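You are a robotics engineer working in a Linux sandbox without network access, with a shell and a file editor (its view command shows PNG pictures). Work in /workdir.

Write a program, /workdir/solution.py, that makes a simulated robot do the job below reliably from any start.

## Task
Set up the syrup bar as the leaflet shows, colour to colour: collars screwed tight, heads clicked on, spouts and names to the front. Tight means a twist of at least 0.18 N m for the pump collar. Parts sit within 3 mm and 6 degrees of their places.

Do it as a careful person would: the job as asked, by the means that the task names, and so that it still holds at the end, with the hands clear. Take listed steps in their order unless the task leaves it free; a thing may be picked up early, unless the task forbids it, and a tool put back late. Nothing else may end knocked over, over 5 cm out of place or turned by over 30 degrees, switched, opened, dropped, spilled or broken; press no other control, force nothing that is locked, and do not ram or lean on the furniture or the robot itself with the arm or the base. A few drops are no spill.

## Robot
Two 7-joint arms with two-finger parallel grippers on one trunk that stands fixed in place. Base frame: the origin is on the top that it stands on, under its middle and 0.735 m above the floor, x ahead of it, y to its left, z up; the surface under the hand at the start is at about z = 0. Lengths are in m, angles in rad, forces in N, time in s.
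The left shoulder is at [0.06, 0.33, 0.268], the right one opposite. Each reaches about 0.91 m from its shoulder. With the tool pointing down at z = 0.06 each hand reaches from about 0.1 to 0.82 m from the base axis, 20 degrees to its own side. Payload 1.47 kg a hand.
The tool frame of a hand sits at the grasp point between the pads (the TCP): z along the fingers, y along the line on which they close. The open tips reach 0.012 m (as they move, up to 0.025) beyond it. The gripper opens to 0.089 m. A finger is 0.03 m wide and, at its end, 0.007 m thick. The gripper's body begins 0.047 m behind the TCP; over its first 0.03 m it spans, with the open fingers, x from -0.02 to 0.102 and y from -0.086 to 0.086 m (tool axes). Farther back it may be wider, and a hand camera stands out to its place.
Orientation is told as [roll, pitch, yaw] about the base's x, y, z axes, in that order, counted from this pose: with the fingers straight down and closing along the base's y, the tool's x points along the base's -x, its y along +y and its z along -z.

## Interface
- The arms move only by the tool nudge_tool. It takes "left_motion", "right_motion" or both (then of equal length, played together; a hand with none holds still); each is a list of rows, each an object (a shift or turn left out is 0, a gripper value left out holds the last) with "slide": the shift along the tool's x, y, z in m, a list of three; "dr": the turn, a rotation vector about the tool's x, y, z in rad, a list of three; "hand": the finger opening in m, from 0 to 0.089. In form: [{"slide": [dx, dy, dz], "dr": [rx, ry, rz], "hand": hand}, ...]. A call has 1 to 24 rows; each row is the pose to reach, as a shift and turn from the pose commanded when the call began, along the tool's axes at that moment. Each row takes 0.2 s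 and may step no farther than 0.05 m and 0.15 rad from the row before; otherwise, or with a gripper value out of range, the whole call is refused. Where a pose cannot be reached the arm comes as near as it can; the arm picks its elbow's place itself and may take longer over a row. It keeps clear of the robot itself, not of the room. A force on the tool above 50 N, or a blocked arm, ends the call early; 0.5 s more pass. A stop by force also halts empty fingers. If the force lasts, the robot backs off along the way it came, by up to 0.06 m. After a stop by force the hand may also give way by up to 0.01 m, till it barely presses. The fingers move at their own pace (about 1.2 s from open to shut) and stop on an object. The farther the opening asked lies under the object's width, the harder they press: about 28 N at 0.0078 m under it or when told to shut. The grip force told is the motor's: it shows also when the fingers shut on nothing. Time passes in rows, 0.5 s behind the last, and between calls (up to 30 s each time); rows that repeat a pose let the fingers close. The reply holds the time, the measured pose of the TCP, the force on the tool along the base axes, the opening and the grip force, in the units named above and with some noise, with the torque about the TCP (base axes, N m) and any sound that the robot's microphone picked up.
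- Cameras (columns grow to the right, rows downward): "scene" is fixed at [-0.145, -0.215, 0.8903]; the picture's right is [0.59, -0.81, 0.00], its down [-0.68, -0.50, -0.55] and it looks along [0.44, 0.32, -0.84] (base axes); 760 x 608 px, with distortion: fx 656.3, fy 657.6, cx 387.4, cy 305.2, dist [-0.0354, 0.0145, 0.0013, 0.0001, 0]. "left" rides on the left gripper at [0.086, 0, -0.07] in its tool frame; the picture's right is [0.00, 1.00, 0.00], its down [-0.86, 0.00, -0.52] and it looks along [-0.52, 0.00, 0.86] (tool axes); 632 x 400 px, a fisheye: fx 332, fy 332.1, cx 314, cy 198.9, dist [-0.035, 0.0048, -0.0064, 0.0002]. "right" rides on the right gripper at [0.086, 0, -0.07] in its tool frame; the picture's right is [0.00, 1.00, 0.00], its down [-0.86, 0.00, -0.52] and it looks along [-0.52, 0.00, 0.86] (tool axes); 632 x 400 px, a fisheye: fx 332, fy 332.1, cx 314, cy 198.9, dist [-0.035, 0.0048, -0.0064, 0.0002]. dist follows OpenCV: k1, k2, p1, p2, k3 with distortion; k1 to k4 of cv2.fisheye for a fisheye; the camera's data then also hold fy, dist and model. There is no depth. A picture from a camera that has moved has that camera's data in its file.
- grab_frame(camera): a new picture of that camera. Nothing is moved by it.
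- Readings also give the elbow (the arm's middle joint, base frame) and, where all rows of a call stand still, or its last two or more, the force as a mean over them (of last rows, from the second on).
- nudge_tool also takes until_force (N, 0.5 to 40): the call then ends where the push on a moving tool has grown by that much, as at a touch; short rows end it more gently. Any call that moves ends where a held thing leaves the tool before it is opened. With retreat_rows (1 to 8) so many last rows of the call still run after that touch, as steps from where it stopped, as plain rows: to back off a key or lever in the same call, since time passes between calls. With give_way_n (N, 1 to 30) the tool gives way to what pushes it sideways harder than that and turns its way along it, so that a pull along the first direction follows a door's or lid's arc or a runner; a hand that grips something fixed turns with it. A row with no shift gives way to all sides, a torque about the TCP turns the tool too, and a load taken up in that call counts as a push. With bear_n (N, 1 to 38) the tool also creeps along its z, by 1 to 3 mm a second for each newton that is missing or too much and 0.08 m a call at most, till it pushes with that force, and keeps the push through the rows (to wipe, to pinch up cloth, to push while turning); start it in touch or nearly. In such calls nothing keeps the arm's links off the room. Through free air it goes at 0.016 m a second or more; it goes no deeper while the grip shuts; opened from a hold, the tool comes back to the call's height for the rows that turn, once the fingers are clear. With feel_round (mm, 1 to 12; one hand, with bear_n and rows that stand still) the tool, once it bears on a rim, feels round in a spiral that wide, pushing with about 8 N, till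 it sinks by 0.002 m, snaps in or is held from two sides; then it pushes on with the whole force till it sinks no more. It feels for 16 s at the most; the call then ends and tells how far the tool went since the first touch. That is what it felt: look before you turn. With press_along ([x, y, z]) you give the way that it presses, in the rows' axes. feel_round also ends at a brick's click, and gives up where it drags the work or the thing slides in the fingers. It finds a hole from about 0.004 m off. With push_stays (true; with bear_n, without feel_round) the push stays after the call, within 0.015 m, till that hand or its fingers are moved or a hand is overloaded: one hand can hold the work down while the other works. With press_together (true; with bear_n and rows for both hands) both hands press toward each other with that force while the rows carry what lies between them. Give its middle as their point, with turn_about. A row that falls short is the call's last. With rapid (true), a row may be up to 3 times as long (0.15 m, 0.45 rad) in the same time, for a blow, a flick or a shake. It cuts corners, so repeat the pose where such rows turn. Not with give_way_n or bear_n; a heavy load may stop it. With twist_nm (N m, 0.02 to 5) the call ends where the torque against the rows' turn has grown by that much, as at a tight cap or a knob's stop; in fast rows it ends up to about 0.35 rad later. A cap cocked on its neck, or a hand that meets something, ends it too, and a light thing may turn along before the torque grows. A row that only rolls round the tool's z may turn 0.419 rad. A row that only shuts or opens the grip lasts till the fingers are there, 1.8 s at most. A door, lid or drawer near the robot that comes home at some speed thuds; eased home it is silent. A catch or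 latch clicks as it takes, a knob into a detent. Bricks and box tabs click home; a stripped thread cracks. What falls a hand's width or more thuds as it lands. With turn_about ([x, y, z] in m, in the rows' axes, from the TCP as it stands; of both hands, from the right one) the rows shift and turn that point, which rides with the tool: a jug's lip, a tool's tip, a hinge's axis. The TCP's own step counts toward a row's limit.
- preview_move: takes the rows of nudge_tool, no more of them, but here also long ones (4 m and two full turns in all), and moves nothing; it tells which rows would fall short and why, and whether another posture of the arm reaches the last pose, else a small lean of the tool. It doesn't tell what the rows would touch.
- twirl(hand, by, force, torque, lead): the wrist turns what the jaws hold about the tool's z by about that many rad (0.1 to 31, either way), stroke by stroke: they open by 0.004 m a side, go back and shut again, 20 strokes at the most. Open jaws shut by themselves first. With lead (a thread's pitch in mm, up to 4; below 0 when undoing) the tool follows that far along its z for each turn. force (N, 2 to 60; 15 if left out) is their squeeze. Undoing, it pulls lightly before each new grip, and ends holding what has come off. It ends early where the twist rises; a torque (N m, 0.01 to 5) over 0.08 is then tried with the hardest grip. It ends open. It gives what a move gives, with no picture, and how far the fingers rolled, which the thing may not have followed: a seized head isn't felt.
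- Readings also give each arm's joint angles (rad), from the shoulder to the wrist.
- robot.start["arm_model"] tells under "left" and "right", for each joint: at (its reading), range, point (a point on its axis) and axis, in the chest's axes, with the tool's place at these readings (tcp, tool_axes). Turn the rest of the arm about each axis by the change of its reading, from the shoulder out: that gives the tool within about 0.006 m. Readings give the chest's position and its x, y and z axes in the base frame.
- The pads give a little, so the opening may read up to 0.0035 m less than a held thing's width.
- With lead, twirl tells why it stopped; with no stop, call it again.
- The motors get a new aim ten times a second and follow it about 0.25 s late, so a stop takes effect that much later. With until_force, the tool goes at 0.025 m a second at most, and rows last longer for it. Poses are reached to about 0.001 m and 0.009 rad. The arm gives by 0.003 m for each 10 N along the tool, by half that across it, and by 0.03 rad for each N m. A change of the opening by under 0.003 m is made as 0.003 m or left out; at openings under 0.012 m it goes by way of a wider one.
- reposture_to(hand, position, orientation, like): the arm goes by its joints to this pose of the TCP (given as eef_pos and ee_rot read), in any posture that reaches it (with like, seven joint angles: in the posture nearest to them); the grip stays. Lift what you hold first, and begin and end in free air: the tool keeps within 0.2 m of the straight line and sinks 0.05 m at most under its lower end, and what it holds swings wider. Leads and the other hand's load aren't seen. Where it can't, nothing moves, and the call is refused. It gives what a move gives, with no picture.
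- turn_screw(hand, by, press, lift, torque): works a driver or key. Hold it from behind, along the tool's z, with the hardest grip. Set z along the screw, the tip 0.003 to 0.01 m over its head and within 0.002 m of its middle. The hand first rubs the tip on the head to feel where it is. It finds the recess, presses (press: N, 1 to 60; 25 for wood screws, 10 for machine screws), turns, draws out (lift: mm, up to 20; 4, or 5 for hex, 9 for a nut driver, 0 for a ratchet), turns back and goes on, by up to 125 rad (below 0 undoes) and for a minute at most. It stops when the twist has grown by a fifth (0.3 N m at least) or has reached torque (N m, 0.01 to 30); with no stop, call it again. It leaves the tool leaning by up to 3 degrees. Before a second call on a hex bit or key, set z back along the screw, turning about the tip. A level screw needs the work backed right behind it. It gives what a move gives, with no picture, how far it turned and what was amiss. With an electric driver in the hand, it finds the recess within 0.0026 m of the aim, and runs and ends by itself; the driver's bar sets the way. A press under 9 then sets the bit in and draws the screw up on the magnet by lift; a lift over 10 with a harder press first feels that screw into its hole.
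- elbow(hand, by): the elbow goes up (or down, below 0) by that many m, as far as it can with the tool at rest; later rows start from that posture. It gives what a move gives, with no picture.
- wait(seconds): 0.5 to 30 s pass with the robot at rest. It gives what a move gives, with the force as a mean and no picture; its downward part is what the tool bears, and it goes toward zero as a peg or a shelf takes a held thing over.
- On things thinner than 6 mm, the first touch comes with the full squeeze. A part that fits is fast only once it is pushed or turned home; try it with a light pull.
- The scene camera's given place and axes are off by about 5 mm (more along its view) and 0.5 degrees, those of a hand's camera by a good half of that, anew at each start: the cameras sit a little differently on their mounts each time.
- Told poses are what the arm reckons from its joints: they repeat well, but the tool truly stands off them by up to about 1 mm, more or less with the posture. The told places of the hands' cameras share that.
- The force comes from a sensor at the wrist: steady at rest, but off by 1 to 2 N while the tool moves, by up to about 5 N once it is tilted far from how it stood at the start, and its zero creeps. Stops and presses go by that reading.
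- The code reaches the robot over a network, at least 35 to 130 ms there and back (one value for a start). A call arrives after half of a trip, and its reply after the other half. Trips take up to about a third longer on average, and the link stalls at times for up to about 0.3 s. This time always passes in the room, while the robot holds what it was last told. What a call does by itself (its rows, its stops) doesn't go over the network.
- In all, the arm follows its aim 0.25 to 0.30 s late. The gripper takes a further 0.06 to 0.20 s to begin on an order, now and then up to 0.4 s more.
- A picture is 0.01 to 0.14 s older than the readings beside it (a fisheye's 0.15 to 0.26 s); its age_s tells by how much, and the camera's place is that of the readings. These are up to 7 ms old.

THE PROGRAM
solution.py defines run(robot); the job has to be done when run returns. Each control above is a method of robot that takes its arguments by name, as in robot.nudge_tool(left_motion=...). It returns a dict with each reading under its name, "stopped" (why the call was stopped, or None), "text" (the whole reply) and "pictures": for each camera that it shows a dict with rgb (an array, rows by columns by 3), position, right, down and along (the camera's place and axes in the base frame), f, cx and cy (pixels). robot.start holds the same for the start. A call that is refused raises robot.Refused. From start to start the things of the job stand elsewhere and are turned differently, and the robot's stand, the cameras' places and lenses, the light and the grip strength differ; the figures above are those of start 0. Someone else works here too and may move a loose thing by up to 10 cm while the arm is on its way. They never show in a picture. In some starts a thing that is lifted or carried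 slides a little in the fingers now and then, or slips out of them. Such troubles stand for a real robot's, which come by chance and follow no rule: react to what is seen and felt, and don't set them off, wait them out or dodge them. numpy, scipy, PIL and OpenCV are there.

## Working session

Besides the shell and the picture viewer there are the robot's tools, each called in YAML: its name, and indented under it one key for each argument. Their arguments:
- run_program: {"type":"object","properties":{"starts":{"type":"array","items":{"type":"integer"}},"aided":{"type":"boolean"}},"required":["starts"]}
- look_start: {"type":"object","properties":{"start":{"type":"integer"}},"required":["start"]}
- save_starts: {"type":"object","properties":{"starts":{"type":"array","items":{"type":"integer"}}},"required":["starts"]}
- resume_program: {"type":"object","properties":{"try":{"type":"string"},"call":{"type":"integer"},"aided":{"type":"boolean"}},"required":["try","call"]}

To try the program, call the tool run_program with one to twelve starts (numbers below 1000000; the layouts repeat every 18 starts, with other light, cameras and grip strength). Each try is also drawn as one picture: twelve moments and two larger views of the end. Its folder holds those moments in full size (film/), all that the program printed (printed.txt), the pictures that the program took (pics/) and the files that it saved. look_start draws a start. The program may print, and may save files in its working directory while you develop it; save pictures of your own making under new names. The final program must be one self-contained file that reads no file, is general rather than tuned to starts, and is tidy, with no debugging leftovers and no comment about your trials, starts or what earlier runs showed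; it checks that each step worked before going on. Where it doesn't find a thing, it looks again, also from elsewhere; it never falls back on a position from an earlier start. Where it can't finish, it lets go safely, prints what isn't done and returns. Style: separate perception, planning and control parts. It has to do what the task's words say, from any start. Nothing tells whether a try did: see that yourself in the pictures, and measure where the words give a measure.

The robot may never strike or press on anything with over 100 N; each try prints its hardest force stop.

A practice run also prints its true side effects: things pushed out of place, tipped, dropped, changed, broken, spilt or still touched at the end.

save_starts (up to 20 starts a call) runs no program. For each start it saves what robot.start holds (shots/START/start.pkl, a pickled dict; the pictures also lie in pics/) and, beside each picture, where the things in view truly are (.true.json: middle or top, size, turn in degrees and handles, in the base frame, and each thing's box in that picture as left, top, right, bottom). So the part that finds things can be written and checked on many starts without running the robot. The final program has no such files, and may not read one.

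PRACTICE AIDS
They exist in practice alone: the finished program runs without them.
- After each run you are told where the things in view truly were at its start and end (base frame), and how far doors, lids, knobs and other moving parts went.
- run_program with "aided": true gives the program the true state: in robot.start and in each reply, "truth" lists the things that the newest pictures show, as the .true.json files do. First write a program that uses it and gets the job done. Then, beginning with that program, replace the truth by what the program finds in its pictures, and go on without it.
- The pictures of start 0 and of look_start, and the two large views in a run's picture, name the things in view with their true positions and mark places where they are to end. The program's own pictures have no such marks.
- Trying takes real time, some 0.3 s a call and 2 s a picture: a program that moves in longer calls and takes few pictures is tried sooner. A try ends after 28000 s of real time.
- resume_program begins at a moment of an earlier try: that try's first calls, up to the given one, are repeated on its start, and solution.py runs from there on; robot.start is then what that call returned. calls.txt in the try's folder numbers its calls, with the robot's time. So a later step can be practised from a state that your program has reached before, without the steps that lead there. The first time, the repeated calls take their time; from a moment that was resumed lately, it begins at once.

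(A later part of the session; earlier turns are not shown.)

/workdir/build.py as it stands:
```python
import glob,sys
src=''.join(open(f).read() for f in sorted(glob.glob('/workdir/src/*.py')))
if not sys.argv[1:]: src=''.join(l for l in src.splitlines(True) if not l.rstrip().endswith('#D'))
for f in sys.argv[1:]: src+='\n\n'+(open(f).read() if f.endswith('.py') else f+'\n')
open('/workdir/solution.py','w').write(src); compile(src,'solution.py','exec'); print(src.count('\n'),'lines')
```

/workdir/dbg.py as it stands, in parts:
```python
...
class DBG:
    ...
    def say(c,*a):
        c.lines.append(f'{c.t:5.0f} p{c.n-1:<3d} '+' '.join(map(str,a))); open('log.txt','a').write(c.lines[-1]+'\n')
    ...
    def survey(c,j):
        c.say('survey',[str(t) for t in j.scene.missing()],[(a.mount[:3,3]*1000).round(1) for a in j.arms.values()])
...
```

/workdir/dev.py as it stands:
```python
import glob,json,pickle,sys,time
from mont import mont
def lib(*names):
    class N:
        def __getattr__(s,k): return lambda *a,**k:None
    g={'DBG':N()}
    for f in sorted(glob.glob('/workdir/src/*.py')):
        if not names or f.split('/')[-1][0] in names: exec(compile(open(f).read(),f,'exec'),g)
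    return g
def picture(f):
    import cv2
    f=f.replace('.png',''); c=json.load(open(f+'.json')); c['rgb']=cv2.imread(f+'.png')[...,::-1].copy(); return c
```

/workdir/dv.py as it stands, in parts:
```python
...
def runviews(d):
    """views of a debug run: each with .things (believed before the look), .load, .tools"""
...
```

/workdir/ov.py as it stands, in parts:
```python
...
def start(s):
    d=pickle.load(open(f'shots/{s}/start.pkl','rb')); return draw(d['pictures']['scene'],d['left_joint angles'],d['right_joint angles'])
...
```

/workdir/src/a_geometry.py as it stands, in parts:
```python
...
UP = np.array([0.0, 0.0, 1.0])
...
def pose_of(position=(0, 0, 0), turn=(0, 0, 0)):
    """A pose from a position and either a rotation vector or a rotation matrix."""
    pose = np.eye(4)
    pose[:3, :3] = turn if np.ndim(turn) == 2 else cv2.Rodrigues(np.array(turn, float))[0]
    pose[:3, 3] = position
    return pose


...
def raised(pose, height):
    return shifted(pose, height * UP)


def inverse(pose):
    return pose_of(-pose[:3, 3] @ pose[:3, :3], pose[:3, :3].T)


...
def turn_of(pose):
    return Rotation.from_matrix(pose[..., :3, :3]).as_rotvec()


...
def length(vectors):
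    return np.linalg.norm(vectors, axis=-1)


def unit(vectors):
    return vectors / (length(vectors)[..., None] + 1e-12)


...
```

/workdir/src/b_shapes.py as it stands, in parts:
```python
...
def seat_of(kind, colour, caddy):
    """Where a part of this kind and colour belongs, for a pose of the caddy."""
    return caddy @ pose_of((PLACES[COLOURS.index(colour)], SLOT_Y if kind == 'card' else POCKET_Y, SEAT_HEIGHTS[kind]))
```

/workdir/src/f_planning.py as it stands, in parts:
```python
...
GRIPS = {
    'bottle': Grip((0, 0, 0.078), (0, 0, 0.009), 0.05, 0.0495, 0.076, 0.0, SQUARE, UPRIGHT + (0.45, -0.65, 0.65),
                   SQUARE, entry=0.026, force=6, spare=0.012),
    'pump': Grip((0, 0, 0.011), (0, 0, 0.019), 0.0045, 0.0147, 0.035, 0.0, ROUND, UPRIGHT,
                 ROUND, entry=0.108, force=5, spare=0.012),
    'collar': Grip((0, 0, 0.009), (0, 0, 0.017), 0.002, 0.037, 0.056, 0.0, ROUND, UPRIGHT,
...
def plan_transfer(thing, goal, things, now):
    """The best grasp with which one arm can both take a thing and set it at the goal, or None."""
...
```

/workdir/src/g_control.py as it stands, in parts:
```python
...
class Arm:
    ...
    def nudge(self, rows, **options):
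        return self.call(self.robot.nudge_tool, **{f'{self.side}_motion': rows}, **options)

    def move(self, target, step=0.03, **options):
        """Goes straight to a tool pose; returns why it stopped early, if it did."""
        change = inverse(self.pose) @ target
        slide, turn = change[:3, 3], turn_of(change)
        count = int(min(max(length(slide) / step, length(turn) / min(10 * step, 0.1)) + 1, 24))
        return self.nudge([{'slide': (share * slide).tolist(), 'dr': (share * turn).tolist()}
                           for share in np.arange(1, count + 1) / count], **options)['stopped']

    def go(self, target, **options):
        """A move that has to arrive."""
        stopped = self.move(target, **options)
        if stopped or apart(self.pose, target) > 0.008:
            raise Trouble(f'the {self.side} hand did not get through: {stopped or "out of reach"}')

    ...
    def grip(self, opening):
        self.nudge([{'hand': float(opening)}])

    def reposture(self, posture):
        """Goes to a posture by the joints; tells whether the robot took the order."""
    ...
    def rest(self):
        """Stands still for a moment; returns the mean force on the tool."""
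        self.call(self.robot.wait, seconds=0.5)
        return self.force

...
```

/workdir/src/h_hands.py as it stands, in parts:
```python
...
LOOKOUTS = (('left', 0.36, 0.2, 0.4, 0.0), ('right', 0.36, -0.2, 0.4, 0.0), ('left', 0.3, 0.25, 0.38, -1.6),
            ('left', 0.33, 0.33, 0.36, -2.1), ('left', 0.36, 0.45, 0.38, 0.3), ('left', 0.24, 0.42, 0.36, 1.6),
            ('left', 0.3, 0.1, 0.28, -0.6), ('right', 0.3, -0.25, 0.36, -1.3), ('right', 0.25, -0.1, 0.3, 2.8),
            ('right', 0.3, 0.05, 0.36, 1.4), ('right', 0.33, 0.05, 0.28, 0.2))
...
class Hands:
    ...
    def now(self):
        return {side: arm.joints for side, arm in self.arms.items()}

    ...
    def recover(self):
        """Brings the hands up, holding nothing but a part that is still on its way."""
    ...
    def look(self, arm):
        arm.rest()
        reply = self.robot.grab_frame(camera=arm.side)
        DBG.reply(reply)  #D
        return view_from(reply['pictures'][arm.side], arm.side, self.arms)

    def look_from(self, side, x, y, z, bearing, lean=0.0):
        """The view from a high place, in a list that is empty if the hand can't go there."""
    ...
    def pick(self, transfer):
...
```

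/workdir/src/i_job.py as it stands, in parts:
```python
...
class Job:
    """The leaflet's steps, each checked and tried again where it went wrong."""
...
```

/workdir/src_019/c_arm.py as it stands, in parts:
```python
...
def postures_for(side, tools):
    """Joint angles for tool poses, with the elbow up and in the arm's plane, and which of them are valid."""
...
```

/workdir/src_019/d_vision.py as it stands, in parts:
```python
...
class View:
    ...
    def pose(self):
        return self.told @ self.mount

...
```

```bash
cd /workdir && cp -r src src_023 && ls runs/023_start131 && for r in runs/023_*; do echo == $r; grep -E "TROUBLE|INJECT|MOVED" $r/log.txt | sed 's/  */ /g; s/<run_path>.Trouble: //' | cut -c1-150 | head -30; done
```

```text
calls.txt
film
film.png
log.txt
pics
printed.txt
snap1146.9.pkl
snap203.3.pkl
snap267.6.pkl
snap320.2.pkl
snap370.1.pkl
snap419.0.pkl
snap467.2.pkl
snap616.8.pkl
snap62.4.pkl
solution.py
views00.pkl
views01.pkl
views02.pkl
views03.pkl
views04.pkl
== runs/023_start121
 233 p29 TROUBLE the yellow bottle seems to have slipped in the fingers
 447 p54 MOVED pump collar [0.201, -0.293, 0.009] -> [0.2, -0.24, 0.009] -126.0 0
 448 p55 TROUBLE not where it was: yellow collar
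 614 p67 TROUBLE the green collar seems to have slipped in the fingers
 667 p75 TROUBLE the green collar does not go in
 786 p89 TROUBLE the green collar does not go in
 1283 p130 MOVED yellow name card [0.419, -0.199, 0.25] -> [0.241, -0.05, 0.392] -32.0 31
 1329 p136 MOVED green name card [0.421, -0.118, 0.251] -> [0.308, -0.01, 0.393] -29.0 32
 1382 p143 MOVED red name card [0.418, -0.279, 0.251] -> [0.247, -0.047, 0.393] -36.0 32
 1394 p145 TROUBLE the red card seems to have slipped in the fingers
== runs/023_start131
 117 p16 MOVED syrup caddy [0.262, 0.148, 0.02] -> [0.241, 0.109, 0.02] 169.0 0
 500 p57 MOVED pump collar [0.172, -0.143, 0.009] -> [0.156, -0.072, 0.025] 4.0 98
 500 p57 TROUBLE the right arm was stopped: stopped (right hand): the held thing left the tool; the commanded pose is now the measured one
 501 p57 MOVED pump collar [0.156, -0.072, 0.025] -> [0.205, 0.038, 0.018] -119.0 90
 650 p69 TROUBLE the green collar seems to have slipped in the fingers
 676 p74 TROUBLE not where it was: yellow collar
 758 p84 TROUBLE the green collar does not go in
 783 p89 TROUBLE the green collar seems to have slipped in the fingers
 802 p94 TROUBLE the green collar seems to have slipped in the fingers
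 891 p108 TROUBLE the green collar does not go in
 983 p114 TROUBLE not where it was: yellow collar
 988 p114 MOVED pump collar [0.281, 0.079, 0.366] -> [0.301, 0.053, 0.338] -75.0 26
 992 p115 MOVED pump collar [0.311, -0.097, 0.233] -> [0.437, -0.292, 0.376] -138.0 26
 994 p115 MOVED pump collar [0.437, -0.292, 0.376] -> [0.271, -0.548, 0.399] 158.0 26
 1014 p116 MOVED pump collar [0.437, -0.292, 0.376] -> [0.453, -0.3, 0.339] -173.0 26
 1016 p116 MOVED pump collar [0.3, 0.1, 0.266] -> [0.332, 0.051, 0.258] -144.0 26
 1021 p117 MOVED pump collar [0.311, -0.097, 0.233] -> [0.247, -0.099, 0.278] 5.0 26
 1038 p120 MOVED pump collar [0.437, -0.292, 0.376] -> [0.363, -0.2, 0.378] -155.0 26
 1147 p127 TROUBLE out of sight or reach: yellow collar
 1193 p132 TROUBLE out of sight or reach: yellow collar
 1220 p135 TROUBLE not where it was: yellow collar
 1246 p141 TROUBLE out of sight or reach: yellow collar
 1291 p146 TROUBLE out of sight or reach: yellow collar
 1318 p149 TROUBLE not where it was: yellow collar
 1336 p153 TROUBLE out of sight or reach: yellow collar
 1366 p159 TROUBLE out of sight or reach: yellow collar
 1412 p164 TROUBLE out of sight or reach: yellow collar
 1453 p169 TROUBLE out of sight or reach: yellow collar
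 1495 p174 TROUBLE out of sight or reach: yellow collar
 1524 p177 TROUBLE not where it was: yellow collar
== runs/023_start151
 123 p16 MOVED syrup caddy [0.232, 0.178, 0.02] -> [0.266, 0.177, 0.02] 163.0 0
 126 p16 TROUBLE the right hand did not get through: out of reach
 224 p24 MOVED syrup caddy [0.266, 0.177, 0.02] -> [0.27, 0.179, 0.02] 161.0 0
 227 p24 TROUBLE the left hand did not get through: out of reach
 330 p34 TROUBLE the green bottle seems to have slipped in the fingers
 450 p50 TROUBLE the red pump seems to have slipped in the fingers
 516 p61 TROUBLE the yellow pump seems to have slipped in the fingers
 579 p71 TROUBLE the green pump seems to have slipped in the fingers
 1235 p128 MOVED red name card [0.394, -0.144, 0.251] -> [0.433, 0.133, 0.391] 45.0 31
 1288 p134 MOVED yellow name card [0.394, -0.064, 0.251] -> [0.445, 0.155, 0.393] 47.0 31
 1321 p139 TROUBLE the yellow card does not go in
 1419 p152 MOVED green name card [0.395, 0.015, 0.251] -> [0.465, 0.203, 0.394] 49.0 37
 1421 p152 MOVED green name card [0.465, 0.203, 0.394] -> [0.322, 0.266, 0.331] 107.0 24
 1454 p157 TROUBLE the green card does not go in
== runs/023_start162
 123 p16 MOVED syrup caddy [0.276, 0.207, 0.02] -> [0.31, 0.208, 0.02] 169.0 0
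 126 p16 TROUBLE the left hand did not get through: out of reach
 322 p40 TROUBLE the yellow pump seems to have slipped in the fingers
 344 p45 TROUBLE the yellow pump seems to have slipped in the fingers
 456 p62 TROUBLE the green pump seems to have slipped in the fingers
 1054 p110 MOVED red name card [0.44, -0.166, 0.251] -> [0.44, 0.154, 0.246] 45.0 26
 1058 p111 TROUBLE the red card seems to have slipped in the fingers
 1105 p119 TROUBLE the red card does not go in
 1191 p132 MOVED yellow name card [0.435, -0.085, 0.252] -> [0.458, 0.188, 0.391] 53.0 32
 1247 p139 MOVED green name card [0.43, -0.007, 0.252] -> [0.469, 0.22, 0.392] 52.0 31
 1249 p139 MOVED green name card [0.469, 0.22, 0.392] -> [0.341, 0.276, 0.333] 111.0 22
== runs/023_start165
 188 p22 INJECT green bottle 0.015 0.0496
 191 p23 TROUBLE the green bottle seems to have slipped in the fingers
 317 p40 TROUBLE the yellow pump seems to have slipped in the fingers
 439 p55 INJECT green pump 0.023 0.0076
 443 p56 TROUBLE the green pump seems to have slipped in the fingers
 738 p77 INJECT green collar 0.01 0.0372
 742 p78 TROUBLE the green collar seems to have slipped in the fingers
 836 p83 TROUBLE the green collar did not come tight
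 954 p95 MOVED green pump head [0.351, -0.103, 0.012] -> [0.376, -0.008, 0.012] -96.0 0
 955 p96 TROUBLE not where it was: green head
 1086 p108 INJECT green head 0.01 0.0256
 1089 p109 TROUBLE the green head seems to have slipped in the fingers
 1196 p120 INJECT green card 0.008 0.052
 1198 p121 TROUBLE the green card seems to have slipped in the fingers
 1368 p142 TROUBLE the yellow card does not go in
== runs/023_start168
 186 p22 INJECT green bottle 0.015 0.0497
 190 p23 TROUBLE the green bottle seems to have slipped in the fingers
 314 p41 TROUBLE the yellow pump seems to have slipped in the fingers
 384 p50 INJECT green pump 0.023 0.0081
 388 p51 TROUBLE the green pump seems to have slipped in the fingers
 510 p66 INJECT green collar 0.01 0.0373
 514 p67 TROUBLE the green collar seems to have slipped in the fingers
 612 p72 TROUBLE the green collar did not come tight
 958 p98 INJECT green head 0.01 0.0257
 962 p99 TROUBLE the green head seems to have slipped in the fingers
 1119 p116 INJECT green card 0.008 0.0521
 1125 p117 TROUBLE the green card seems to have slipped in the fingers
== runs/023_start169
 120 p16 MOVED syrup caddy [0.232, 0.178, 0.02] -> [0.261, 0.155, 0.02] 176.0 0
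 123 p16 TROUBLE the right hand did not get through: out of reach
 1050 p103 MOVED yellow name card [0.396, -0.065, 0.251] -> [0.442, 0.15, 0.392] 52.0 32
 1101 p109 MOVED red name card [0.395, -0.145, 0.25] -> [0.375, 0.119, 0.27] 47.0 31
== runs/023_start170
 130 p16 INJECT green bottle 0.015 0.0497
 137 p17 TROUBLE the green bottle seems to have slipped in the fingers
 258 p32 TROUBLE the yellow bottle is not between the fingers
 357 p41 INJECT green pump 0.023 0.0081
 361 p42 TROUBLE the green pump seems to have slipped in the fingers
 479 p59 TROUBLE the yellow pump seems to have slipped in the fingers
 558 p68 INJECT green collar 0.01 0.0368
 562 p69 TROUBLE the green collar seems to have slipped in the fingers
 649 p74 TROUBLE the green collar did not come tight
 981 p101 TROUBLE the yellow head does not go in
 1076 p114 TROUBLE the yellow head seems to have slipped in the fingers
 1262 p131 INJECT green head 0.01 0.0256
 1266 p132 TROUBLE the green head seems to have slipped in the fingers
 1348 p142 MOVED red name card [0.41, -0.12, 0.251] -> [0.275, -0.032, 0.392] -25.0 32
 1396 p148 MOVED yellow name card [0.395, -0.041, 0.252] -> [0.251, -0.045, 0.391] -24.0 32
 1455 p154 INJECT green card 0.008 0.052
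 1457 p154 MOVED green name card [0.379, 0.037, 0.243] -> [0.317, -0.006, 0.386] -25.0 29
 1460 p155 TROUBLE the green card seems to have slipped in the fingers
== runs/023_start174
 199 p22 INJECT green bottle 0.015 0.0496
 203 p23 TROUBLE the green bottle seems to have slipped in the fingers
 284 p32 MOVED red syrup bottle [0.111, 0.197, 0.293] -> [0.208, 0.054, 0.396] -24.0 26
 447 p50 INJECT green pump 0.023 0.0077
 452 p51 TROUBLE the green pump seems to have slipped in the fingers
 531 p60 INJECT green collar 0.01 0.0368
 534 p61 TROUBLE the green collar seems to have slipped in the fingers
 1018 p102 INJECT green head 0.01 0.0256
 1021 p103 TROUBLE the green head seems to have slipped in the fingers
 1121 p113 INJECT green card 0.008 0.052
 1123 p114 TROUBLE the green card seems to have slipped in the fingers
 1140 p117 MOVED green name card [0.272, 0.087, 0.347] -> [0.222, 0.07, 0.386] -8.0 30
== runs/023_start176
 125 p16 MOVED syrup caddy [0.313, 0.18, 0.02] -> [0.275, 0.16, 0.02] 126.0 0
 234 p27 TROUBLE the right hand did not get through: stopped in row 6 (right hand): the held thing left the tool; the commanded pose is now the measur
 243 p28 TROUBLE the red bottle seems to have slipped in the fingers
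 292 p34 TROUBLE the red bottle does not sit well
 536 p62 TROUBLE the green pump seems to have slipped in the fingers
 1120 p110 MOVED yellow name card [0.421, -0.128, 0.251] -> [0.395, 0.072, 0.393] 28.0 32
 1172 p116 MOVED red name card [0.425, -0.207, 0.251] -> [0.401, 0.08, 0.392] 26.0 32
 1226 p123 MOVED green name card [0.417, -0.048, 0.057] -> [0.412, 0.077, 0.029] 94.0 176
 1226 p123 TROUBLE the left hand did not get through: stopped in row 7 (left hand): the held thing left the tool; the commanded pose is now the measur
 1227 p123 MOVED green name card [0.412, 0.077, 0.029] -> [0.432, 0.077, 0.002] 94.0 90
 1244 p125 TROUBLE out of sight or reach: green card
 1269 p128 TROUBLE out of sight or reach: green card
 1296 p131 TROUBLE out of sight or reach: green card
 1324 p134 TROUBLE out of sight or reach: green card
 1351 p137 TROUBLE out of sight or reach: green card
 1379 p140 TROUBLE out of sight or reach: green card
 1406 p143 TROUBLE out of sight or reach: green card
 1433 p146 TROUBLE out of sight or reach: green card
 1461 p149 TROUBLE out of sight or reach: green card
 1488 p152 TROUBLE out of sight or reach: green card
 1514 p155 TROUBLE out of sight or reach: green card
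== runs/023_start177
 131 p16 INJECT green bottle 0.015 0.0496
 140 p17 TROUBLE the green bottle seems to have slipped in the fingers
 318 p38 INJECT green pump 0.023 0.008
 321 p39 TROUBLE the green pump seems to have slipped in the fingers
 425 p55 TROUBLE the yellow pump seems to have slipped in the fingers
 442 p60 TROUBLE the yellow pump seems to have slipped in the fingers
 461 p65 TROUBLE the yellow pump seems to have slipped in the fingers
 539 p74 INJECT green collar 0.01 0.0372
 542 p75 TROUBLE the green collar seems to have slipped in the fingers
 634 p80 TROUBLE the green collar did not come tight
 703 p88 TROUBLE the red collar seems to have slipped in the fingers
 1026 p114 MOVED green pump head [0.356, -0.055, 0.012] -> [0.343, 0.04, 0.012] -116.0 0
 1028 p115 TROUBLE not where it was: green head
 1097 p120 INJECT green head 0.01 0.0256
 1100 p121 TROUBLE the green head seems to have slipped in the fingers
 1260 p141 TROUBLE the red card seems to have slipped in the fingers
 1326 p151 TROUBLE the yellow card seems to have slipped in the fingers
 1403 p161 INJECT green card 0.008 0.0521
 1409 p161 MOVED green name card [0.433, 0.045, 0.243] -> [0.343, 0.017, 0.384] -34.0 32
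 1411 p162 TROUBLE the green card seems to have slipped in the fingers
== runs/023_start179
 318 p41 TROUBLE the yellow pump seems to have slipped in the fingers
 334 p45 TROUBLE the yellow pump seems to have slipped in the fingers
 884 p92 MOVED yellow pump head [0.277, -0.029, 0.012] -> [0.301, 0.051, 0.012] -121.0 0
 885 p93 TROUBLE not where it was: yellow head
 1058 p112 MOVED yellow name card [0.436, -0.098, 0.251] -> [0.433, 0.133, 0.392] 45.0 31
 1109 p118 MOVED red name card [0.443, -0.178, 0.251] -> [0.433, 0.132, 0.392] 44.0 31
 1159 p124 MOVED green name card [0.428, -0.02, 0.251] -> [0.46, 0.197, 0.392] 50.0 31
```

```bash
cd /workdir && grep -n "" runs/023_start131/log.txt | awk -F: '$2+0>=465 && $2+0<=510' | sed 's/ q \[.*//; s/  */ /g' | cut -c1-200; echo; grep -n "" runs/023_start176/log.txt | awk -F: '($2+0>=205 && $2+0<=300)||($2+0>=1195 && $2+0<=1230)' | sed 's/ q \[.*//; s/  */ /g' | cut -c1-200
```

```text
82: 467 p54 fit red pump 0.60/0.62 [238.2 91.2 136.2] -41.3 0.0 err [-0.8 0.2 0.2] true -111.0 0
83: 467 p54 verify [ 0. -0.1 0.2] -30.4 red pump
84: 480 p55 fit yellow collar 0.82/1.00 [311.6 -97.6 -0. ] -1.0 0.0 err [-0.4 -0.6 -0. ] true -99.0 0
85: 489 p56 fit yellow collar 0.83/1.00 [311.4 -97.8 -0. ] -1.2 0.0 err [-0.6 -0.8 -0. ] true -99.0 0
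86: 493 p57 fit yellow collar 0.77/1.00 [311.3 -97.8 -0. ] -1.5 0.0 err [-0.7 -0.8 -0. ] true -99.0 0
87: 495 p57 took yellow collar r [312.2 -97.5 26.5] F [0.6 0. 0.1] gap 0.0367
88: 500 p57 MOVED pump collar [0.172, -0.143, 0.009] -> [0.156, -0.072, 0.025] 4.0 98
89: 500 p57 reply stopped (right hand): the held thing left the tool; the commanded pose is now the measured one {'heard': 'thud'}
90: 500 p57 TROUBLE <run_path>.Trouble: the right arm was stopped: stopped (right hand): the held thing left the tool; the commanded pose is now the measured one
91: 501 p57 MOVED pump collar [0.156, -0.072, 0.025] -> [0.205, 0.038, 0.018] -119.0 90

22: 214 p25 fit red bottle 0.67/1.00 [118.7 173.6 -0. ] 28.2 0.0 err [-0.3 0.6 -0. ] true -153.0 0
23: 224 p26 fit red bottle 0.50/1.00 [118.9 172.6 -0. ] 26.9 0.0 err [-0.1 -0.4 -0. ] true -153.0 0
24: 230 p27 fit red bottle 0.58/0.81 [117.1 171.9 -0. ] 28.2 0.0 err [-1.9 -1.1 -0. ] true -153.0 0
25: 232 p27 took red bottle r [119. 172.6 87.5] F [-0.6 0.1 -0.1] gap 0.0495
26: 234 p27 reply stopped in row 6 (right hand): the held thing left the tool; the commanded pose is now the measured one {}
27: 234 p27 TROUBLE <run_path>.Trouble: the right hand did not get through: stopped in row 6 (right hand): the held thing left the tool; the commanded pose is now the measured one
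28: 243 p28 held red bottle 0.08/0.00 [260.9 150.9 233. ] 125.7 0.1 err [-1. 2. 31.] true -54.0 0 inh [-4.5 0.2 57.5]
29: 243 p28 TROUBLE <run_path>.Trouble: the red bottle seems to have slipped in the fingers
30: 264 p31 shown red bottle 0.97/0.82 [275.8 -83.6 260. ] 40.0 0.5 err [-0.8 -0.2 -2.1] true -140.0 0 inh [-4.1 0.4 57.2]
31: 264 p31 held red bottle 0.86/0.00 [275.8 -83.6 259.8] 40.0 0.5 err [-0.9 -0.2 -2.2] true -140.0 0 inh [-4.1 0.4 57.2]
32: 272 p32 held red bottle 0.84/0.00 [260.6 150.7 232.7] 35.9 0.1 err [-1.4 -0.4 -2.3] true -144.0 0 inh [-3.7 0.4 57.1]
33: 272 p32 fit caddy 0.57/0.80 [273.9 159.2 0. ] 126.1 0.0 err [-1.1 -0.8 0. ] true 126.0 0
34: 282 p33 held red bottle 0.84/0.00 [259.4 149.3 47.7] 35.9 0.2 err [-1.6 -0.9 -2.3] true -144.0 0 inh [-3. 0.1 57.2]
35: 282 p33 fit caddy 0.67/0.77 [273.9 159.1 0. ] 126.2 0.0 err [-1.1 -0.9 0. ] true 126.0 0
36: 283 p33 over red bottle r [263.2 151.4 164.5] F [-0.2 0.3 -1.7] gap 0.0408
37: 288 p33 down -2.1 True red bottle r [263.6 150.9 132.4] F [-0.3 0.3 -1.8] gap 0.0408
38: 292 p34 fit red bottle 0.81/0.78 [261.1 148.2 11.2] 36.1 0.0 err [-0.9 -0.8 -2.8] true -144.0 0
39: 292 p34 verify [-1.3 -0.7 -2.8] -0.0 red bottle
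40: 292 p34 fit red bottle 0.70/0.77 [263.2 150. 14. ] 35.2 0.0 err [ 1.2 1. -0. ] true -144.0 0
41: 292 p34 TROUBLE <run_path>.Trouble: the red bottle does not sit well
243: 1195 p119 down 1.1 True red card l [314.2 191.1 73.2] F [ 0.9 -2. -0.2] gap 0.0519
244: 1199 p120 fit red card 0.94/0.39 [303.7 183.8 23.9] 130.8 0.0 err [-1.3 0.8 -0.1] true 126.0 0
245: 1199 p120 verify [-0.5 -0.5 -0.1] 4.2 red card
246: 1206 p121 fit green card 0.00/0.00 [416.7 -47.9 5. ] -87.3 0.0 err [-1.3 0.1 -0. ] true -87.0 0
247: 1216 p122 fit green card 1.00/1.00 [416.7 -47.4 5. ] -87.3 0.0 err [-1.3 0.6 -0. ] true -87.0 0
248: 1220 p123 fit green card 0.96/1.00 [416.6 -47.4 5. ] -87.3 0.0 err [-1.4 0.6 -0. ] true -87.0 0
249: 1222 p123 took green card l [403.4 -48.4 53.3] F [-0.3 -0.7 0.1] gap 0.0519
250: 1226 p123 MOVED green name card [0.417, -0.048, 0.057] -> [0.412, 0.077, 0.029] 94.0 176
251: 1226 p123 reply stopped in row 7 (left hand): the held thing left the tool; the commanded pose is now the measured one {'heard': 'thud'}
252: 1226 p123 TROUBLE <run_path>.Trouble: the left hand did not get through: stopped in row 7 (left hand): the held thing left the tool; the commanded pose is now the measured one
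253: 1227 p123 MOVED green name card [0.412, 0.077, 0.029] -> [0.432, 0.077, 0.002] 94.0 90
```

```bash
cd /workdir && awk '{print}' runs/023_start131/calls.txt | grep -E " (48[0-9]|49[0-9]|50[0-2])\.[0-9]" | cut -c1-200; echo; grep -E " (22[0-9]|23[0-9]|121[0-9]|122[0-9])\.[0-9]" runs/023_start176/calls.txt | cut -c1-200; cat runs/023_start176/printed.txt | tail -5
```

```text
250 488.3 s nudge_tool
251 489.4 s wait
252 489.5 s grab_frame
253 492.2 s nudge_tool
254 493.3 s wait
255 493.4 s grab_frame
256 494.9 s nudge_tool
257 496.6 s nudge_tool
258 498.6 s nudge_tool
259 500.1 s reposture_to
260 501.2 s wait
261 502.2 s wait

104 222.4 s nudge_tool
105 223.7 s wait
106 223.8 s grab_frame
107 229.2 s nudge_tool
108 230.3 s wait
109 230.4 s grab_frame
110 232.5 s nudge_tool
111 234.4 s nudge_tool
112 235.5 s wait
113 236.6 s wait
114 238.7 s nudge_tool
597 1214.8 s nudge_tool
598 1216.1 s wait
599 1216.2 s grab_frame
600 1219.3 s nudge_tool
601 1220.4 s wait
602 1220.5 s grab_frame
603 1222.0 s nudge_tool
604 1223.9 s nudge_tool
605 1226.0 s nudge_tool
606 1227.1 s wait
607 1228.2 s wait
Trouble: out of sight or reach: green card
Trouble: out of sight or reach: green card
Giving up: the next part could not be fitted
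Not done: green card
done 14 pictures 156 cpu 86
```

```bash
cd /workdir && cat > e18.py <<'EOF'
def axes_tool(p, z, x):
    z=unit(np.array(z,float)); x=np.array(x,float); x=unit(x-z*(x@z))
    return pose_of(p,np.column_stack([x,np.cross(z,x),z]))
def run(robot):
    job=Job(robot); DBG.job=job; H=job.hands; L,R=H.arms['left'],H.arms['right']
    for arm in H.arms.values(): arm.go(raised(arm.pose, max(0.38 - arm.pose[2, 3], 0.01)))
    c=np.array([.28,0,.34]); s=.7071
    tests=[('a',(0,-1,0),(0,0,1),.037,0,(0,1,0),(1,0,0),.056,(0,0,0),[.1,.08,.07,.06,.05,.042,.034]),
           ('b',(0,-1,0),(0,0,1),.021,0,(0,1,0),(0,0,1),.026,(0,0,0),[.1,.08,.07,.062,.058,.054]),
           ('c',(0,-s,-s),(0,-s,s),.016,0,(0,s,-s),(0,-s,-s),.016,(0,-s*.018,-s*.018),[.1,.08,.07,.06,.05,.045]),
           ('d',(0,-s,-s),(0,s,-s),.016,0,(0,s,-s),(0,-s,-s),.016,(0,-s*.018,-s*.018),[.1,.08,.07,.06,.05,.045])]
    for name,zl,xl,gl,_,zr,xr,gr,off,ds in tests:
        try:
            tl=axes_tool(c,zl,xl); tr=axes_tool(c+off,zr,xr)
            L.grip(gl); R.grip(gr)
            for arm,t,b in((L,tl,.05),(R,tr,.15)):
                q,ok=postures_for(arm.side,[t@pose_of((0,0,-b))]); print(name,arm.side,q.round(2),ok,arm.reposture(q[0]))
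            L.go(tl)
            for d in ds:
                t=tr@pose_of((0,0,-d)); ch=inverse(R.pose)@t
                n=int(length(ch[:3,3])/.005)+1
                r=R.nudge([{'slide':(ch[:3,3]*k/n).tolist(),'dr':(turn_of(ch)*k/n).tolist()} for k in range(1,n+1)],until_force=8)
                print(name,d,'miss',((inverse(t)@R.pose)[:3,3]*1000).round(1),'L',((inverse(tl)@L.pose)[:3,3]*1000).round(1),r['stopped'],[ (k,v) for k,v in r.items() if 'short' in k or 'reach' in k or 'leant' in k],R.force)
            H.look(R); H.look(L)
            R.move(tr@pose_of((0,0,-.15))); L.move(tl@pose_of((0,0,-.1)))
        except Trouble as e: print(name,e)
EOF
python3 build.py dbg.py e18.py
```

```text
1999 lines
```

run_program:
  starts: [0]
  aided: true

```text
start 0: the program ran to its end; ended at 93 s after 71 calls; force stops 0; side effects: none; picture: runs/024_start0/film.png
truly, at the start (base frame, m): syrup caddy middle [0.276, 0.207, 0.02], turned 170.0 degrees; yellow syrup bottle middle [0.182, 0.338, 0.061], turned 73.0 degrees; yellow syrup pump middle [0.493, 0.362, 0.088], turned -88.0 degrees; yellow name card middle [0.436, -0.086, 0.028], turned -86.0 degrees; red syrup bottle middle [0.255, 0.513, 0.061], turned 59.0 degrees; red syrup pump middle [0.489, 0.486, 0.088], turned -88.0 degrees; red name card middle [0.441, -0.166, 0.028], turned -86.0 degrees; green syrup bottle middle [0.32, 0.335, 0.061], turned 160.0 degrees; green syrup pump middle [0.491, 0.424, 0.088], turned -88.0 degrees; green name card middle [0.431, -0.006, 0.028], turned -86.0 degrees; pump collar middle [0.238, 0.072, 0.009], turned -92.0 degrees; yellow pump head middle [0.338, -0.161, 0.012], turned -68.0 degrees; pump collar middle [0.173, -0.076, 0.009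], turned 101.0 degrees; red pump head middle [0.354, 0.066, 0.012], turned 37.0 degrees; pump collar middle [0.205, -0.183, 0.009], turned -81.0 degrees; green pump head middle [0.314, -0.033, 0.012], turned -76.0 degrees
truly, at the end (base frame, m): syrup caddy middle [0.276, 0.207, 0.02], turned 170.0 degrees; yellow syrup bottle middle [0.182, 0.338, 0.061], turned 73.0 degrees; yellow syrup pump middle [0.493, 0.362, 0.088], turned -88.0 degrees; yellow name card middle [0.436, -0.086, 0.028], turned -86.0 degrees; red syrup bottle middle [0.255, 0.513, 0.061], turned 59.0 degrees; red syrup pump middle [0.489, 0.486, 0.088], turned -88.0 degrees; red name card middle [0.441, -0.166, 0.028], turned -86.0 degrees; green syrup bottle middle [0.32, 0.335, 0.061], turned 160.0 degrees; green syrup pump middle [0.491, 0.424, 0.088], turned -88.0 degrees; green name card middle [0.431, -0.006, 0.028], turned -86.0 degrees; pump collar middle [0.238, 0.072, 0.009], turned -92.0 degrees; yellow pump head middle [0.338, -0.161, 0.012], turned -68.0 degrees; pump collar middle [0.173, -0.076, 0.009], turned 101.0 degrees; red pump head middle [0.354, 0.066, 0.012], turned 37.0 degrees; pump collar middle [0.205, -0.183, 0.009], turned -81.0 degrees; green pump head middle [0.314, -0.033, 0.012], turned -76.0 degrees
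link.py:75: UserWarning: Gimbal lock detected. Setting third angle to zero since it is not possible to uniquely determine all angles.
a left [[ 0.21 -0.76  0.    2.94  1.69  1.4  -2.19]] [ True] True
a right [[-0.39 -0.7   0.    2.9   1.33  1.89 -0.67]] [ True] True
a 0.1 miss [-0.4  0.3 -0.4] L [-0.2  0.6  0. ] None [] [ 0.1 -0.2 -0.1]
a 0.08 miss [-0.1 -0.2  0.1] L [-0.2  0.6  0. ] None [] [ 0.  -0.3 -0.1]
a 0.07 miss [ 0.2 -0.3 -0.1] L [-0.2  0.6  0. ] None [] [-0.1 -0.2 -0.4]
a 0.06 miss [0.1 0.2 0.1] L [-0.2  0.6  0. ] None [] [-0.1 -0.1  0. ]
a 0.05 miss [-0.4  0.1  0.2] L [-0.2  0.6  0. ] None [] [ 0.1 -0.2  0. ]
a 0.042 miss [ 0.6  0.3 -0. ] L [-0.2  0.6  0. ] None [] [ 0.3  0.3 -0.5]
a 0.034 miss [-0.4  0.1  0.1] L [-0.2  0.6  0. ] None [] [ 0.1 -0.3 -0.4]
b left [[ 0.21 -0.76  0.    2.94  1.69  1.4  -2.19]] [ True] True
b right [[-0.39 -0.7   0.    2.9   1.33  1.89 -2.24]] [ True] True
b 0.1 miss [-0.3 -0.5 -0.1] L [ 0.7 -1.   0.1] None [] [ 0.2 -0.2 -0.1]
b 0.08 miss [ 0.3  0.7 -0. ] L [ 0.7 -1.   0.1] None [] [0.1 0.1 0. ]
b 0.07 miss [0.2 0.2 0.2] L [ 0.7 -1.   0.1] None [] [ 0.2 -0.2 -0.2]
b 0.062 miss [-0.2 -0.3  0.1] L [ 0.7 -1.   0.1] None [] [ 0.1  0.  -0.3]
b 0.058 miss [ 0.  -0.4 -0. ] L [ 0.7 -1.   0.1] None [] [ 0.2  0.1 -0.2]
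b 0.054 miss [-0.4  0.  -0.1] L [ 0.7 -1.   0.1] None [] [ 0.  -0.2  0. ]
c left [[ 0.61 -0.79  0.    2.52  0.74  1.03 -1.24]] [ True] True
c right [[ 0.18 -0.86  0.    2.37  0.77  1.49  1.75]] [ True] True
c 0.1 miss [-0.4  0.9  0.1] L [-1.4  0.7  0.6] None [] [ 0.2 -0.1  0.4]
c 0.08 miss [ 0.7 -1.3  0.5] L [-1.4  0.7  0.6] None [] [ 0.  -0.1  0.4]
c 0.07 miss [-0.3  0.5  0.2] L [-1.4  0.7  0.6] None [] [0.  0.2 0.1]
c 0.06 miss [ 0.2  0.4 -0.9] L [-1.4  0.7  0.6] None [] [0.3 0.6 0.4]
c 0.05 miss [-0.2 -0.4  0.2] L [-1.4  0.7  0.6] None [] [0.1 0.  0.2]
c 0.045 miss [-0.6  0.5  0.3] L [-1.4  0.7  0.6] None [] [0.2 0.  0.1]
d left [[ 0.61 -0.79  0.    2.52  0.74  1.03  1.9 ]] [ True] True
d right [[ 0.18 -0.86  0.    2.37  0.77  1.49  1.75]] [ True] True
d 0.1 miss [-0.4 -0.3  0.4] L [0.4 0.7 0.7] None [] [ 0.3  0.  -0.1]
d 0.08 miss [-0.1  0.1 -0.5] L [0.4 0.7 0.7] None [] [0.2 0.  0. ]
d 0.07 miss [-0.3 -0.5  0.1] L [0.4 0.7 0.7] None [] [0.2 0.1 0.3]
d 0.06 miss [ 0.2  0.7 -0.2] L [0.4 0.7 0.7] None [] [ 0.1 -0.3  0. ]
d 0.05 miss [-0.2 -0.3  0.6] L [0.4 0.7 0.7] None [] [ 0.2 -0.2  0.2]
d 0.045 miss [ 0.   0.1 -0.5] L [0.4 0.7 0.7] None [] [0.3 0.1 0.1]
```

```bash
cd /workdir && cat dv.py && cat > x.py <<'EOF'
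from dv import *
R=runviews('023_start176')
print([o for o in R[-1]['truth'] if 'green name' in o['name']] or [o for r in R[-6:] for o in r['truth'] if 'green name' in o['name']][:1])
R2=runviews('024_start0')
ims=[cv2.imdecode(r['pic']['rgb'],1)[...,::-1] for r in R2]
print(len(ims))
cv2.imwrite('v/a.png',cv2.resize(np.vstack([np.hstack(ims[0:2]),np.hstack(ims[4:6]),np.hstack(ims[6:8])]),None,fx=.8,fy=.8))
EOF
python3 x.py
```

```text
from dev import *
import numpy as np, cv2, os
globals().update(lib())
def finger_scene(pic,gap):
    if pic['model']!='fisheye': return []
    v=View(pic,np.eye(4),[]); c=np.sqrt(1-.5155**2)
    cam=pose_of((.086,0,-.07),np.column_stack([[0,1,0],[-c,0,-.5155],[-.5155,0,c]]))
    T=v.told@inverse(cam); return [(s,T) for s in finger_solids(gap)]
def mk(f,mount=None,gap=.089):
    p=picture(f); v=View(p,np.eye(4) if mount is None else mount,finger_scene(p,gap)); v.name=f.split('/')[-1]; v.raw=p['rgb']; return v
def draw(view,things,scale=3,box=None,reach=3,others=(),fingers=False,gamma=.75):
    im=np.clip(255*(view.raw[...,::-1]/255.)**gamma,0,255).astype(np.uint8); im=cv2.resize(im,None,fx=scale,fy=scale,interpolation=cv2.INTER_CUBIC)
    allp=[]
    for t in things:
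        sc=Obstacles(view.robot_solids+[p for o in list(things)+list(others) if o is not t for p in o.placed()])
        o=Outline(t,t.pose,view,sc)
        if not len(o.points): continue
        d,w=o.edges(reach); allp.append(o.pixels)
        for p,n,di,wi in zip(o.pixels,o.normals,d,w):
            a=((p+.5)*scale-.5); cv2.circle(im,tuple((a*8).astype(int)),8,(255,255,0),-1,cv2.LINE_AA,3)
            if wi>.2: b=((p+di*n+.5)*scale-.5); cv2.circle(im,tuple((b*8).astype(int)),8,(255,0,255),-1,cv2.LINE_AA,3)
    if fingers:
        for s,T in view.robot_solids:
            P,_=Outline.trace(carry(T,s.corners),view.pose[:3,3],.005,8); cv2.polylines(im,[((view.project(P)+.5)*scale).astype(np.int32)],True,(0,255,0),1)
    if box:
        c=np.vstack(allp).mean(0)*scale if allp else (0,0); x=int(np.clip(c[0]-box/2,0,im.shape[1]-box)); y=int(np.clip(c[1]-box/2,0,im.shape[0]-box)); im=im[y:y+box,x:x+box]
    im=im[::-1,::-1].copy() if view.fisheye else im.copy()
    cv2.putText(im,getattr(view,'name',''),(4,14),0,.45,(255,255,255),1); return im
def from_truth(t):
    n=t['name']; col=n.split()[0] if n.split()[0] in COLOURS else None
    kind={'bottle':'bottle','pump':'pump','collar':'collar','head':'head','card':'card','caddy':'caddy'}[n.split()[-1]]
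    a=np.radians(t['yaw']); c=np.array(t['centre']); z=t['foot_top_z'][0]+(0.108 if kind=='pump' else 0)
    T=flat_pose(c[0],c[1],a,z)
    if kind=='head': T=T@pose_of((0,.016,0))
    return Thing(kind,col,T)
np.set_printoptions(precision=2,suppress=True,linewidth=200)
def resid(things,views,allt):
    for t in things:
        R=[]
        for v in views:
            o=Outline(t,t.pose,v,scenery_for(t,v,allt))
            if len(o.points)>8:
                d,w=o.edges(2); R.append(np.c_[d,w])
        if R:
            R=np.vstack(R); w=R[:,1]; print(f'  {str(t):14s} n {len(R):5d} clear {w.mean():.2f} mean {np.average(R[:,0],weights=w+1e-9):+.2f} rms {np.sqrt(np.average(R[:,0]**2,weights=w+1e-9)):.2f}',end=' '); print((t.pose[:3,3]-t.p0[:3,3])*1000,round(np.degrees(wrap(yaw_of(t.pose)-yaw_of(t.p0))),1))
def mshow(m): print('mount',m[:3,3]*1000,np.degrees(turn_of(m)))
def racks(T):
    out=[]
    for kind,k2 in (('pump','rack'),('card','holder')):
        P=np.array([t.pose[:2,3] for t in T if t.kind==kind])
        if len(P)<3: continue
        d=np.linalg.svd(P-P.mean(0))[2][0]; out.append(Thing(k2,None,flat_pose(*P.mean(0),np.arctan2(d[1],d[0]))))
    return out
def startviews(s,cams=('scene','left','right')):
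    d=pickle.load(open(f'shots/{s}/start.pkl','rb')); V=[]
    for c in cams:
        v=View(d['pictures'][c],np.eye(4),body_solids({h:d[h+'_joint angles'] for h in SIDES},{h:d[h+'_finger_gap'] for h in SIDES},c)); v.name=f'{s} {c}'; v.raw=d['pictures'][c]['rgb']; V.append(v)
    return V
class A_:
    pass
def logviews(d,mounts=None):
    mounts=mounts or {h:np.eye(4) for h in SIDES}; V=[]
    for i,(c,p,q,g,T) in enumerate(pickle.load(open(d+'/log.pkl','rb'))):
        v=View(p,mounts.get(c,np.eye(4)),body_solids(q,g,c),Thing('fingertips',pose=T[c]) if c in SIDES and g[c]>.088 else None); v.name=f'{i} {c}'; v.raw=p['rgb']; v.cam=c; v.tools=T; v.q=q; v.gaps=g; V.append(v)
    return V,mounts
def runviews(d):
    """views of a debug run: each with .things (believed before the look), .load, .tools"""
    out=[]
    for name in sorted(glob.glob(glob.glob(f'runs/{d}*')[0]+'/views*.pkl')):
        f=open(name,'rb')
        while True:
            try: r=pickle.load(f)
            except EOFError: break
            out.append(r)
    return out
def rv(r):
    p=dict(r['pic']); p['rgb']=cv2.imdecode(p['rgb'],1); c=r['cam']
    v=View(p,r['mounts'].get(c,np.eye(4)).copy(),body_solids(r['q'],r['gaps'],c),Thing('fingertips',pose=r['tools'][c]) if c in SIDES and r['gaps'][c]>.088 else None); v.name=f"p{r['n']} {c}"; v.raw=p['rgb']; v.cam=c
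    v.tool=r['tools'].get(c); v.things=[Thing(k,col,P) for k,col,P in r['things']]; v.load=r['load'].get(c); v.r=r
    return v
def thing(v,kind,col=None): return next(t for t in v.things if t.kind==kind and t.colour==col)
[{'name': 'green name card', 'centre': [0.432, 0.077, 0.002], 'size': [0.052, 0.003, 0.046], 'yaw': 94.0, 'tilt': 90, 'foot_top_z': [0.0, 0.003]}]
8
```

View /workdir/v/a.png

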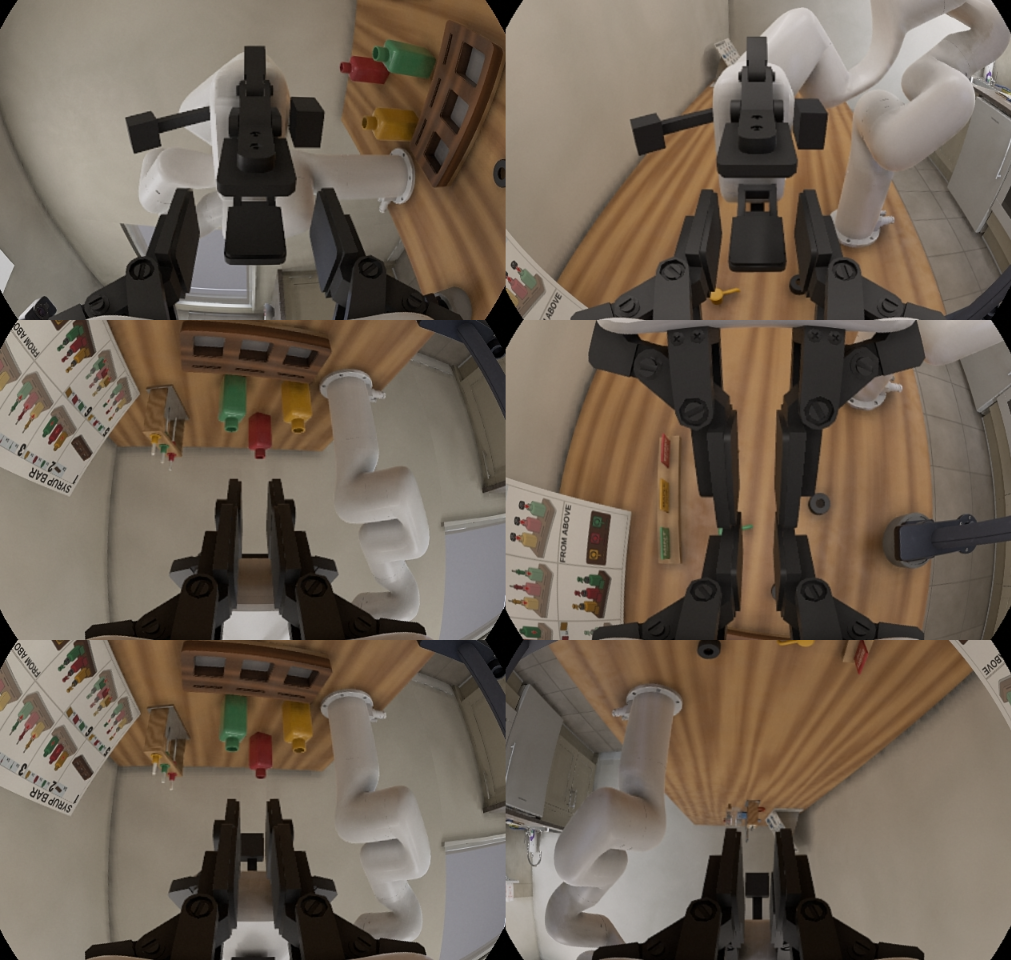

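```bash
cd /workdir && cat > e19.py <<'EOF'
def toss(arm, rng, target):
    """opens the fingers on the way, as a slip-out would"""
    g=GRIPS[arm.hold.part.kind]; R=arm.pose[:3,:3]
    if rng.random()<.4:
        arm.go(raised(arm.pose,-rng.uniform(0,.12)*(arm.hold.part.kind!='pump')))
        v=UP*.025; w=rng.normal(size=3)*.03
    else:
        v=unit((target-arm.pose[:3,3])*[1,1,0]+rng.normal(size=3)*.05*[1,1,0] if False else (target-arm.pose[:3,3])*np.array([1,1,0]))*rng.uniform(.005,.03)+UP*.008; w=unit(rng.normal(size=3))*rng.uniform(0,.11)
    rows=[{'slide':((k*v)@R).tolist(),'dr':(k*w).tolist(),**({'hand':g.opening} if k>=3 else {})} for k in range(1,6)]
    arm.nudge(rows); arm.hold=None; arm.rest()
EOF
cat > e20.py <<'EOF'
def run(robot):
    job=Job(robot); DBG.job=job; H=job.hands; S=job.scene
    rng=np.random.default_rng(int(robot.start['pictures']['left']['rgb'].sum()))
    H.survey()
    for kind in ('card','card','head','head','collar','collar','pump','pump','bottle','bottle'):
        try:
            T=[plan_transfer(p,seat_of(kind,p.colour,S.caddy.pose) if kind!='card' else p.pose,S.things,H.now()) for p in S.parts[kind].values() if p.pose is not None]
            T=min(filter(None,T),key=lambda t:t.price+rng.random(),default=None)
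            if T is None: continue
            arm=H.pick(T); toss(arm,rng,S.caddy.pose[:3,3]); DBG.say('TOSSED',T.thing,arm.pose[:3,3].round(3))
        except Trouble as e:
            DBG.say('TROUBLE',e)
            with contextlib.suppress(Trouble): H.recover()
    DBG.say('LOOKOUTS')
    with contextlib.suppress(Trouble):
        for l in LOOKOUTS: H.look_from(*l)
EOF
python3 build.py dbg.py e19.py e20.py
```

```text
2001 lines
```

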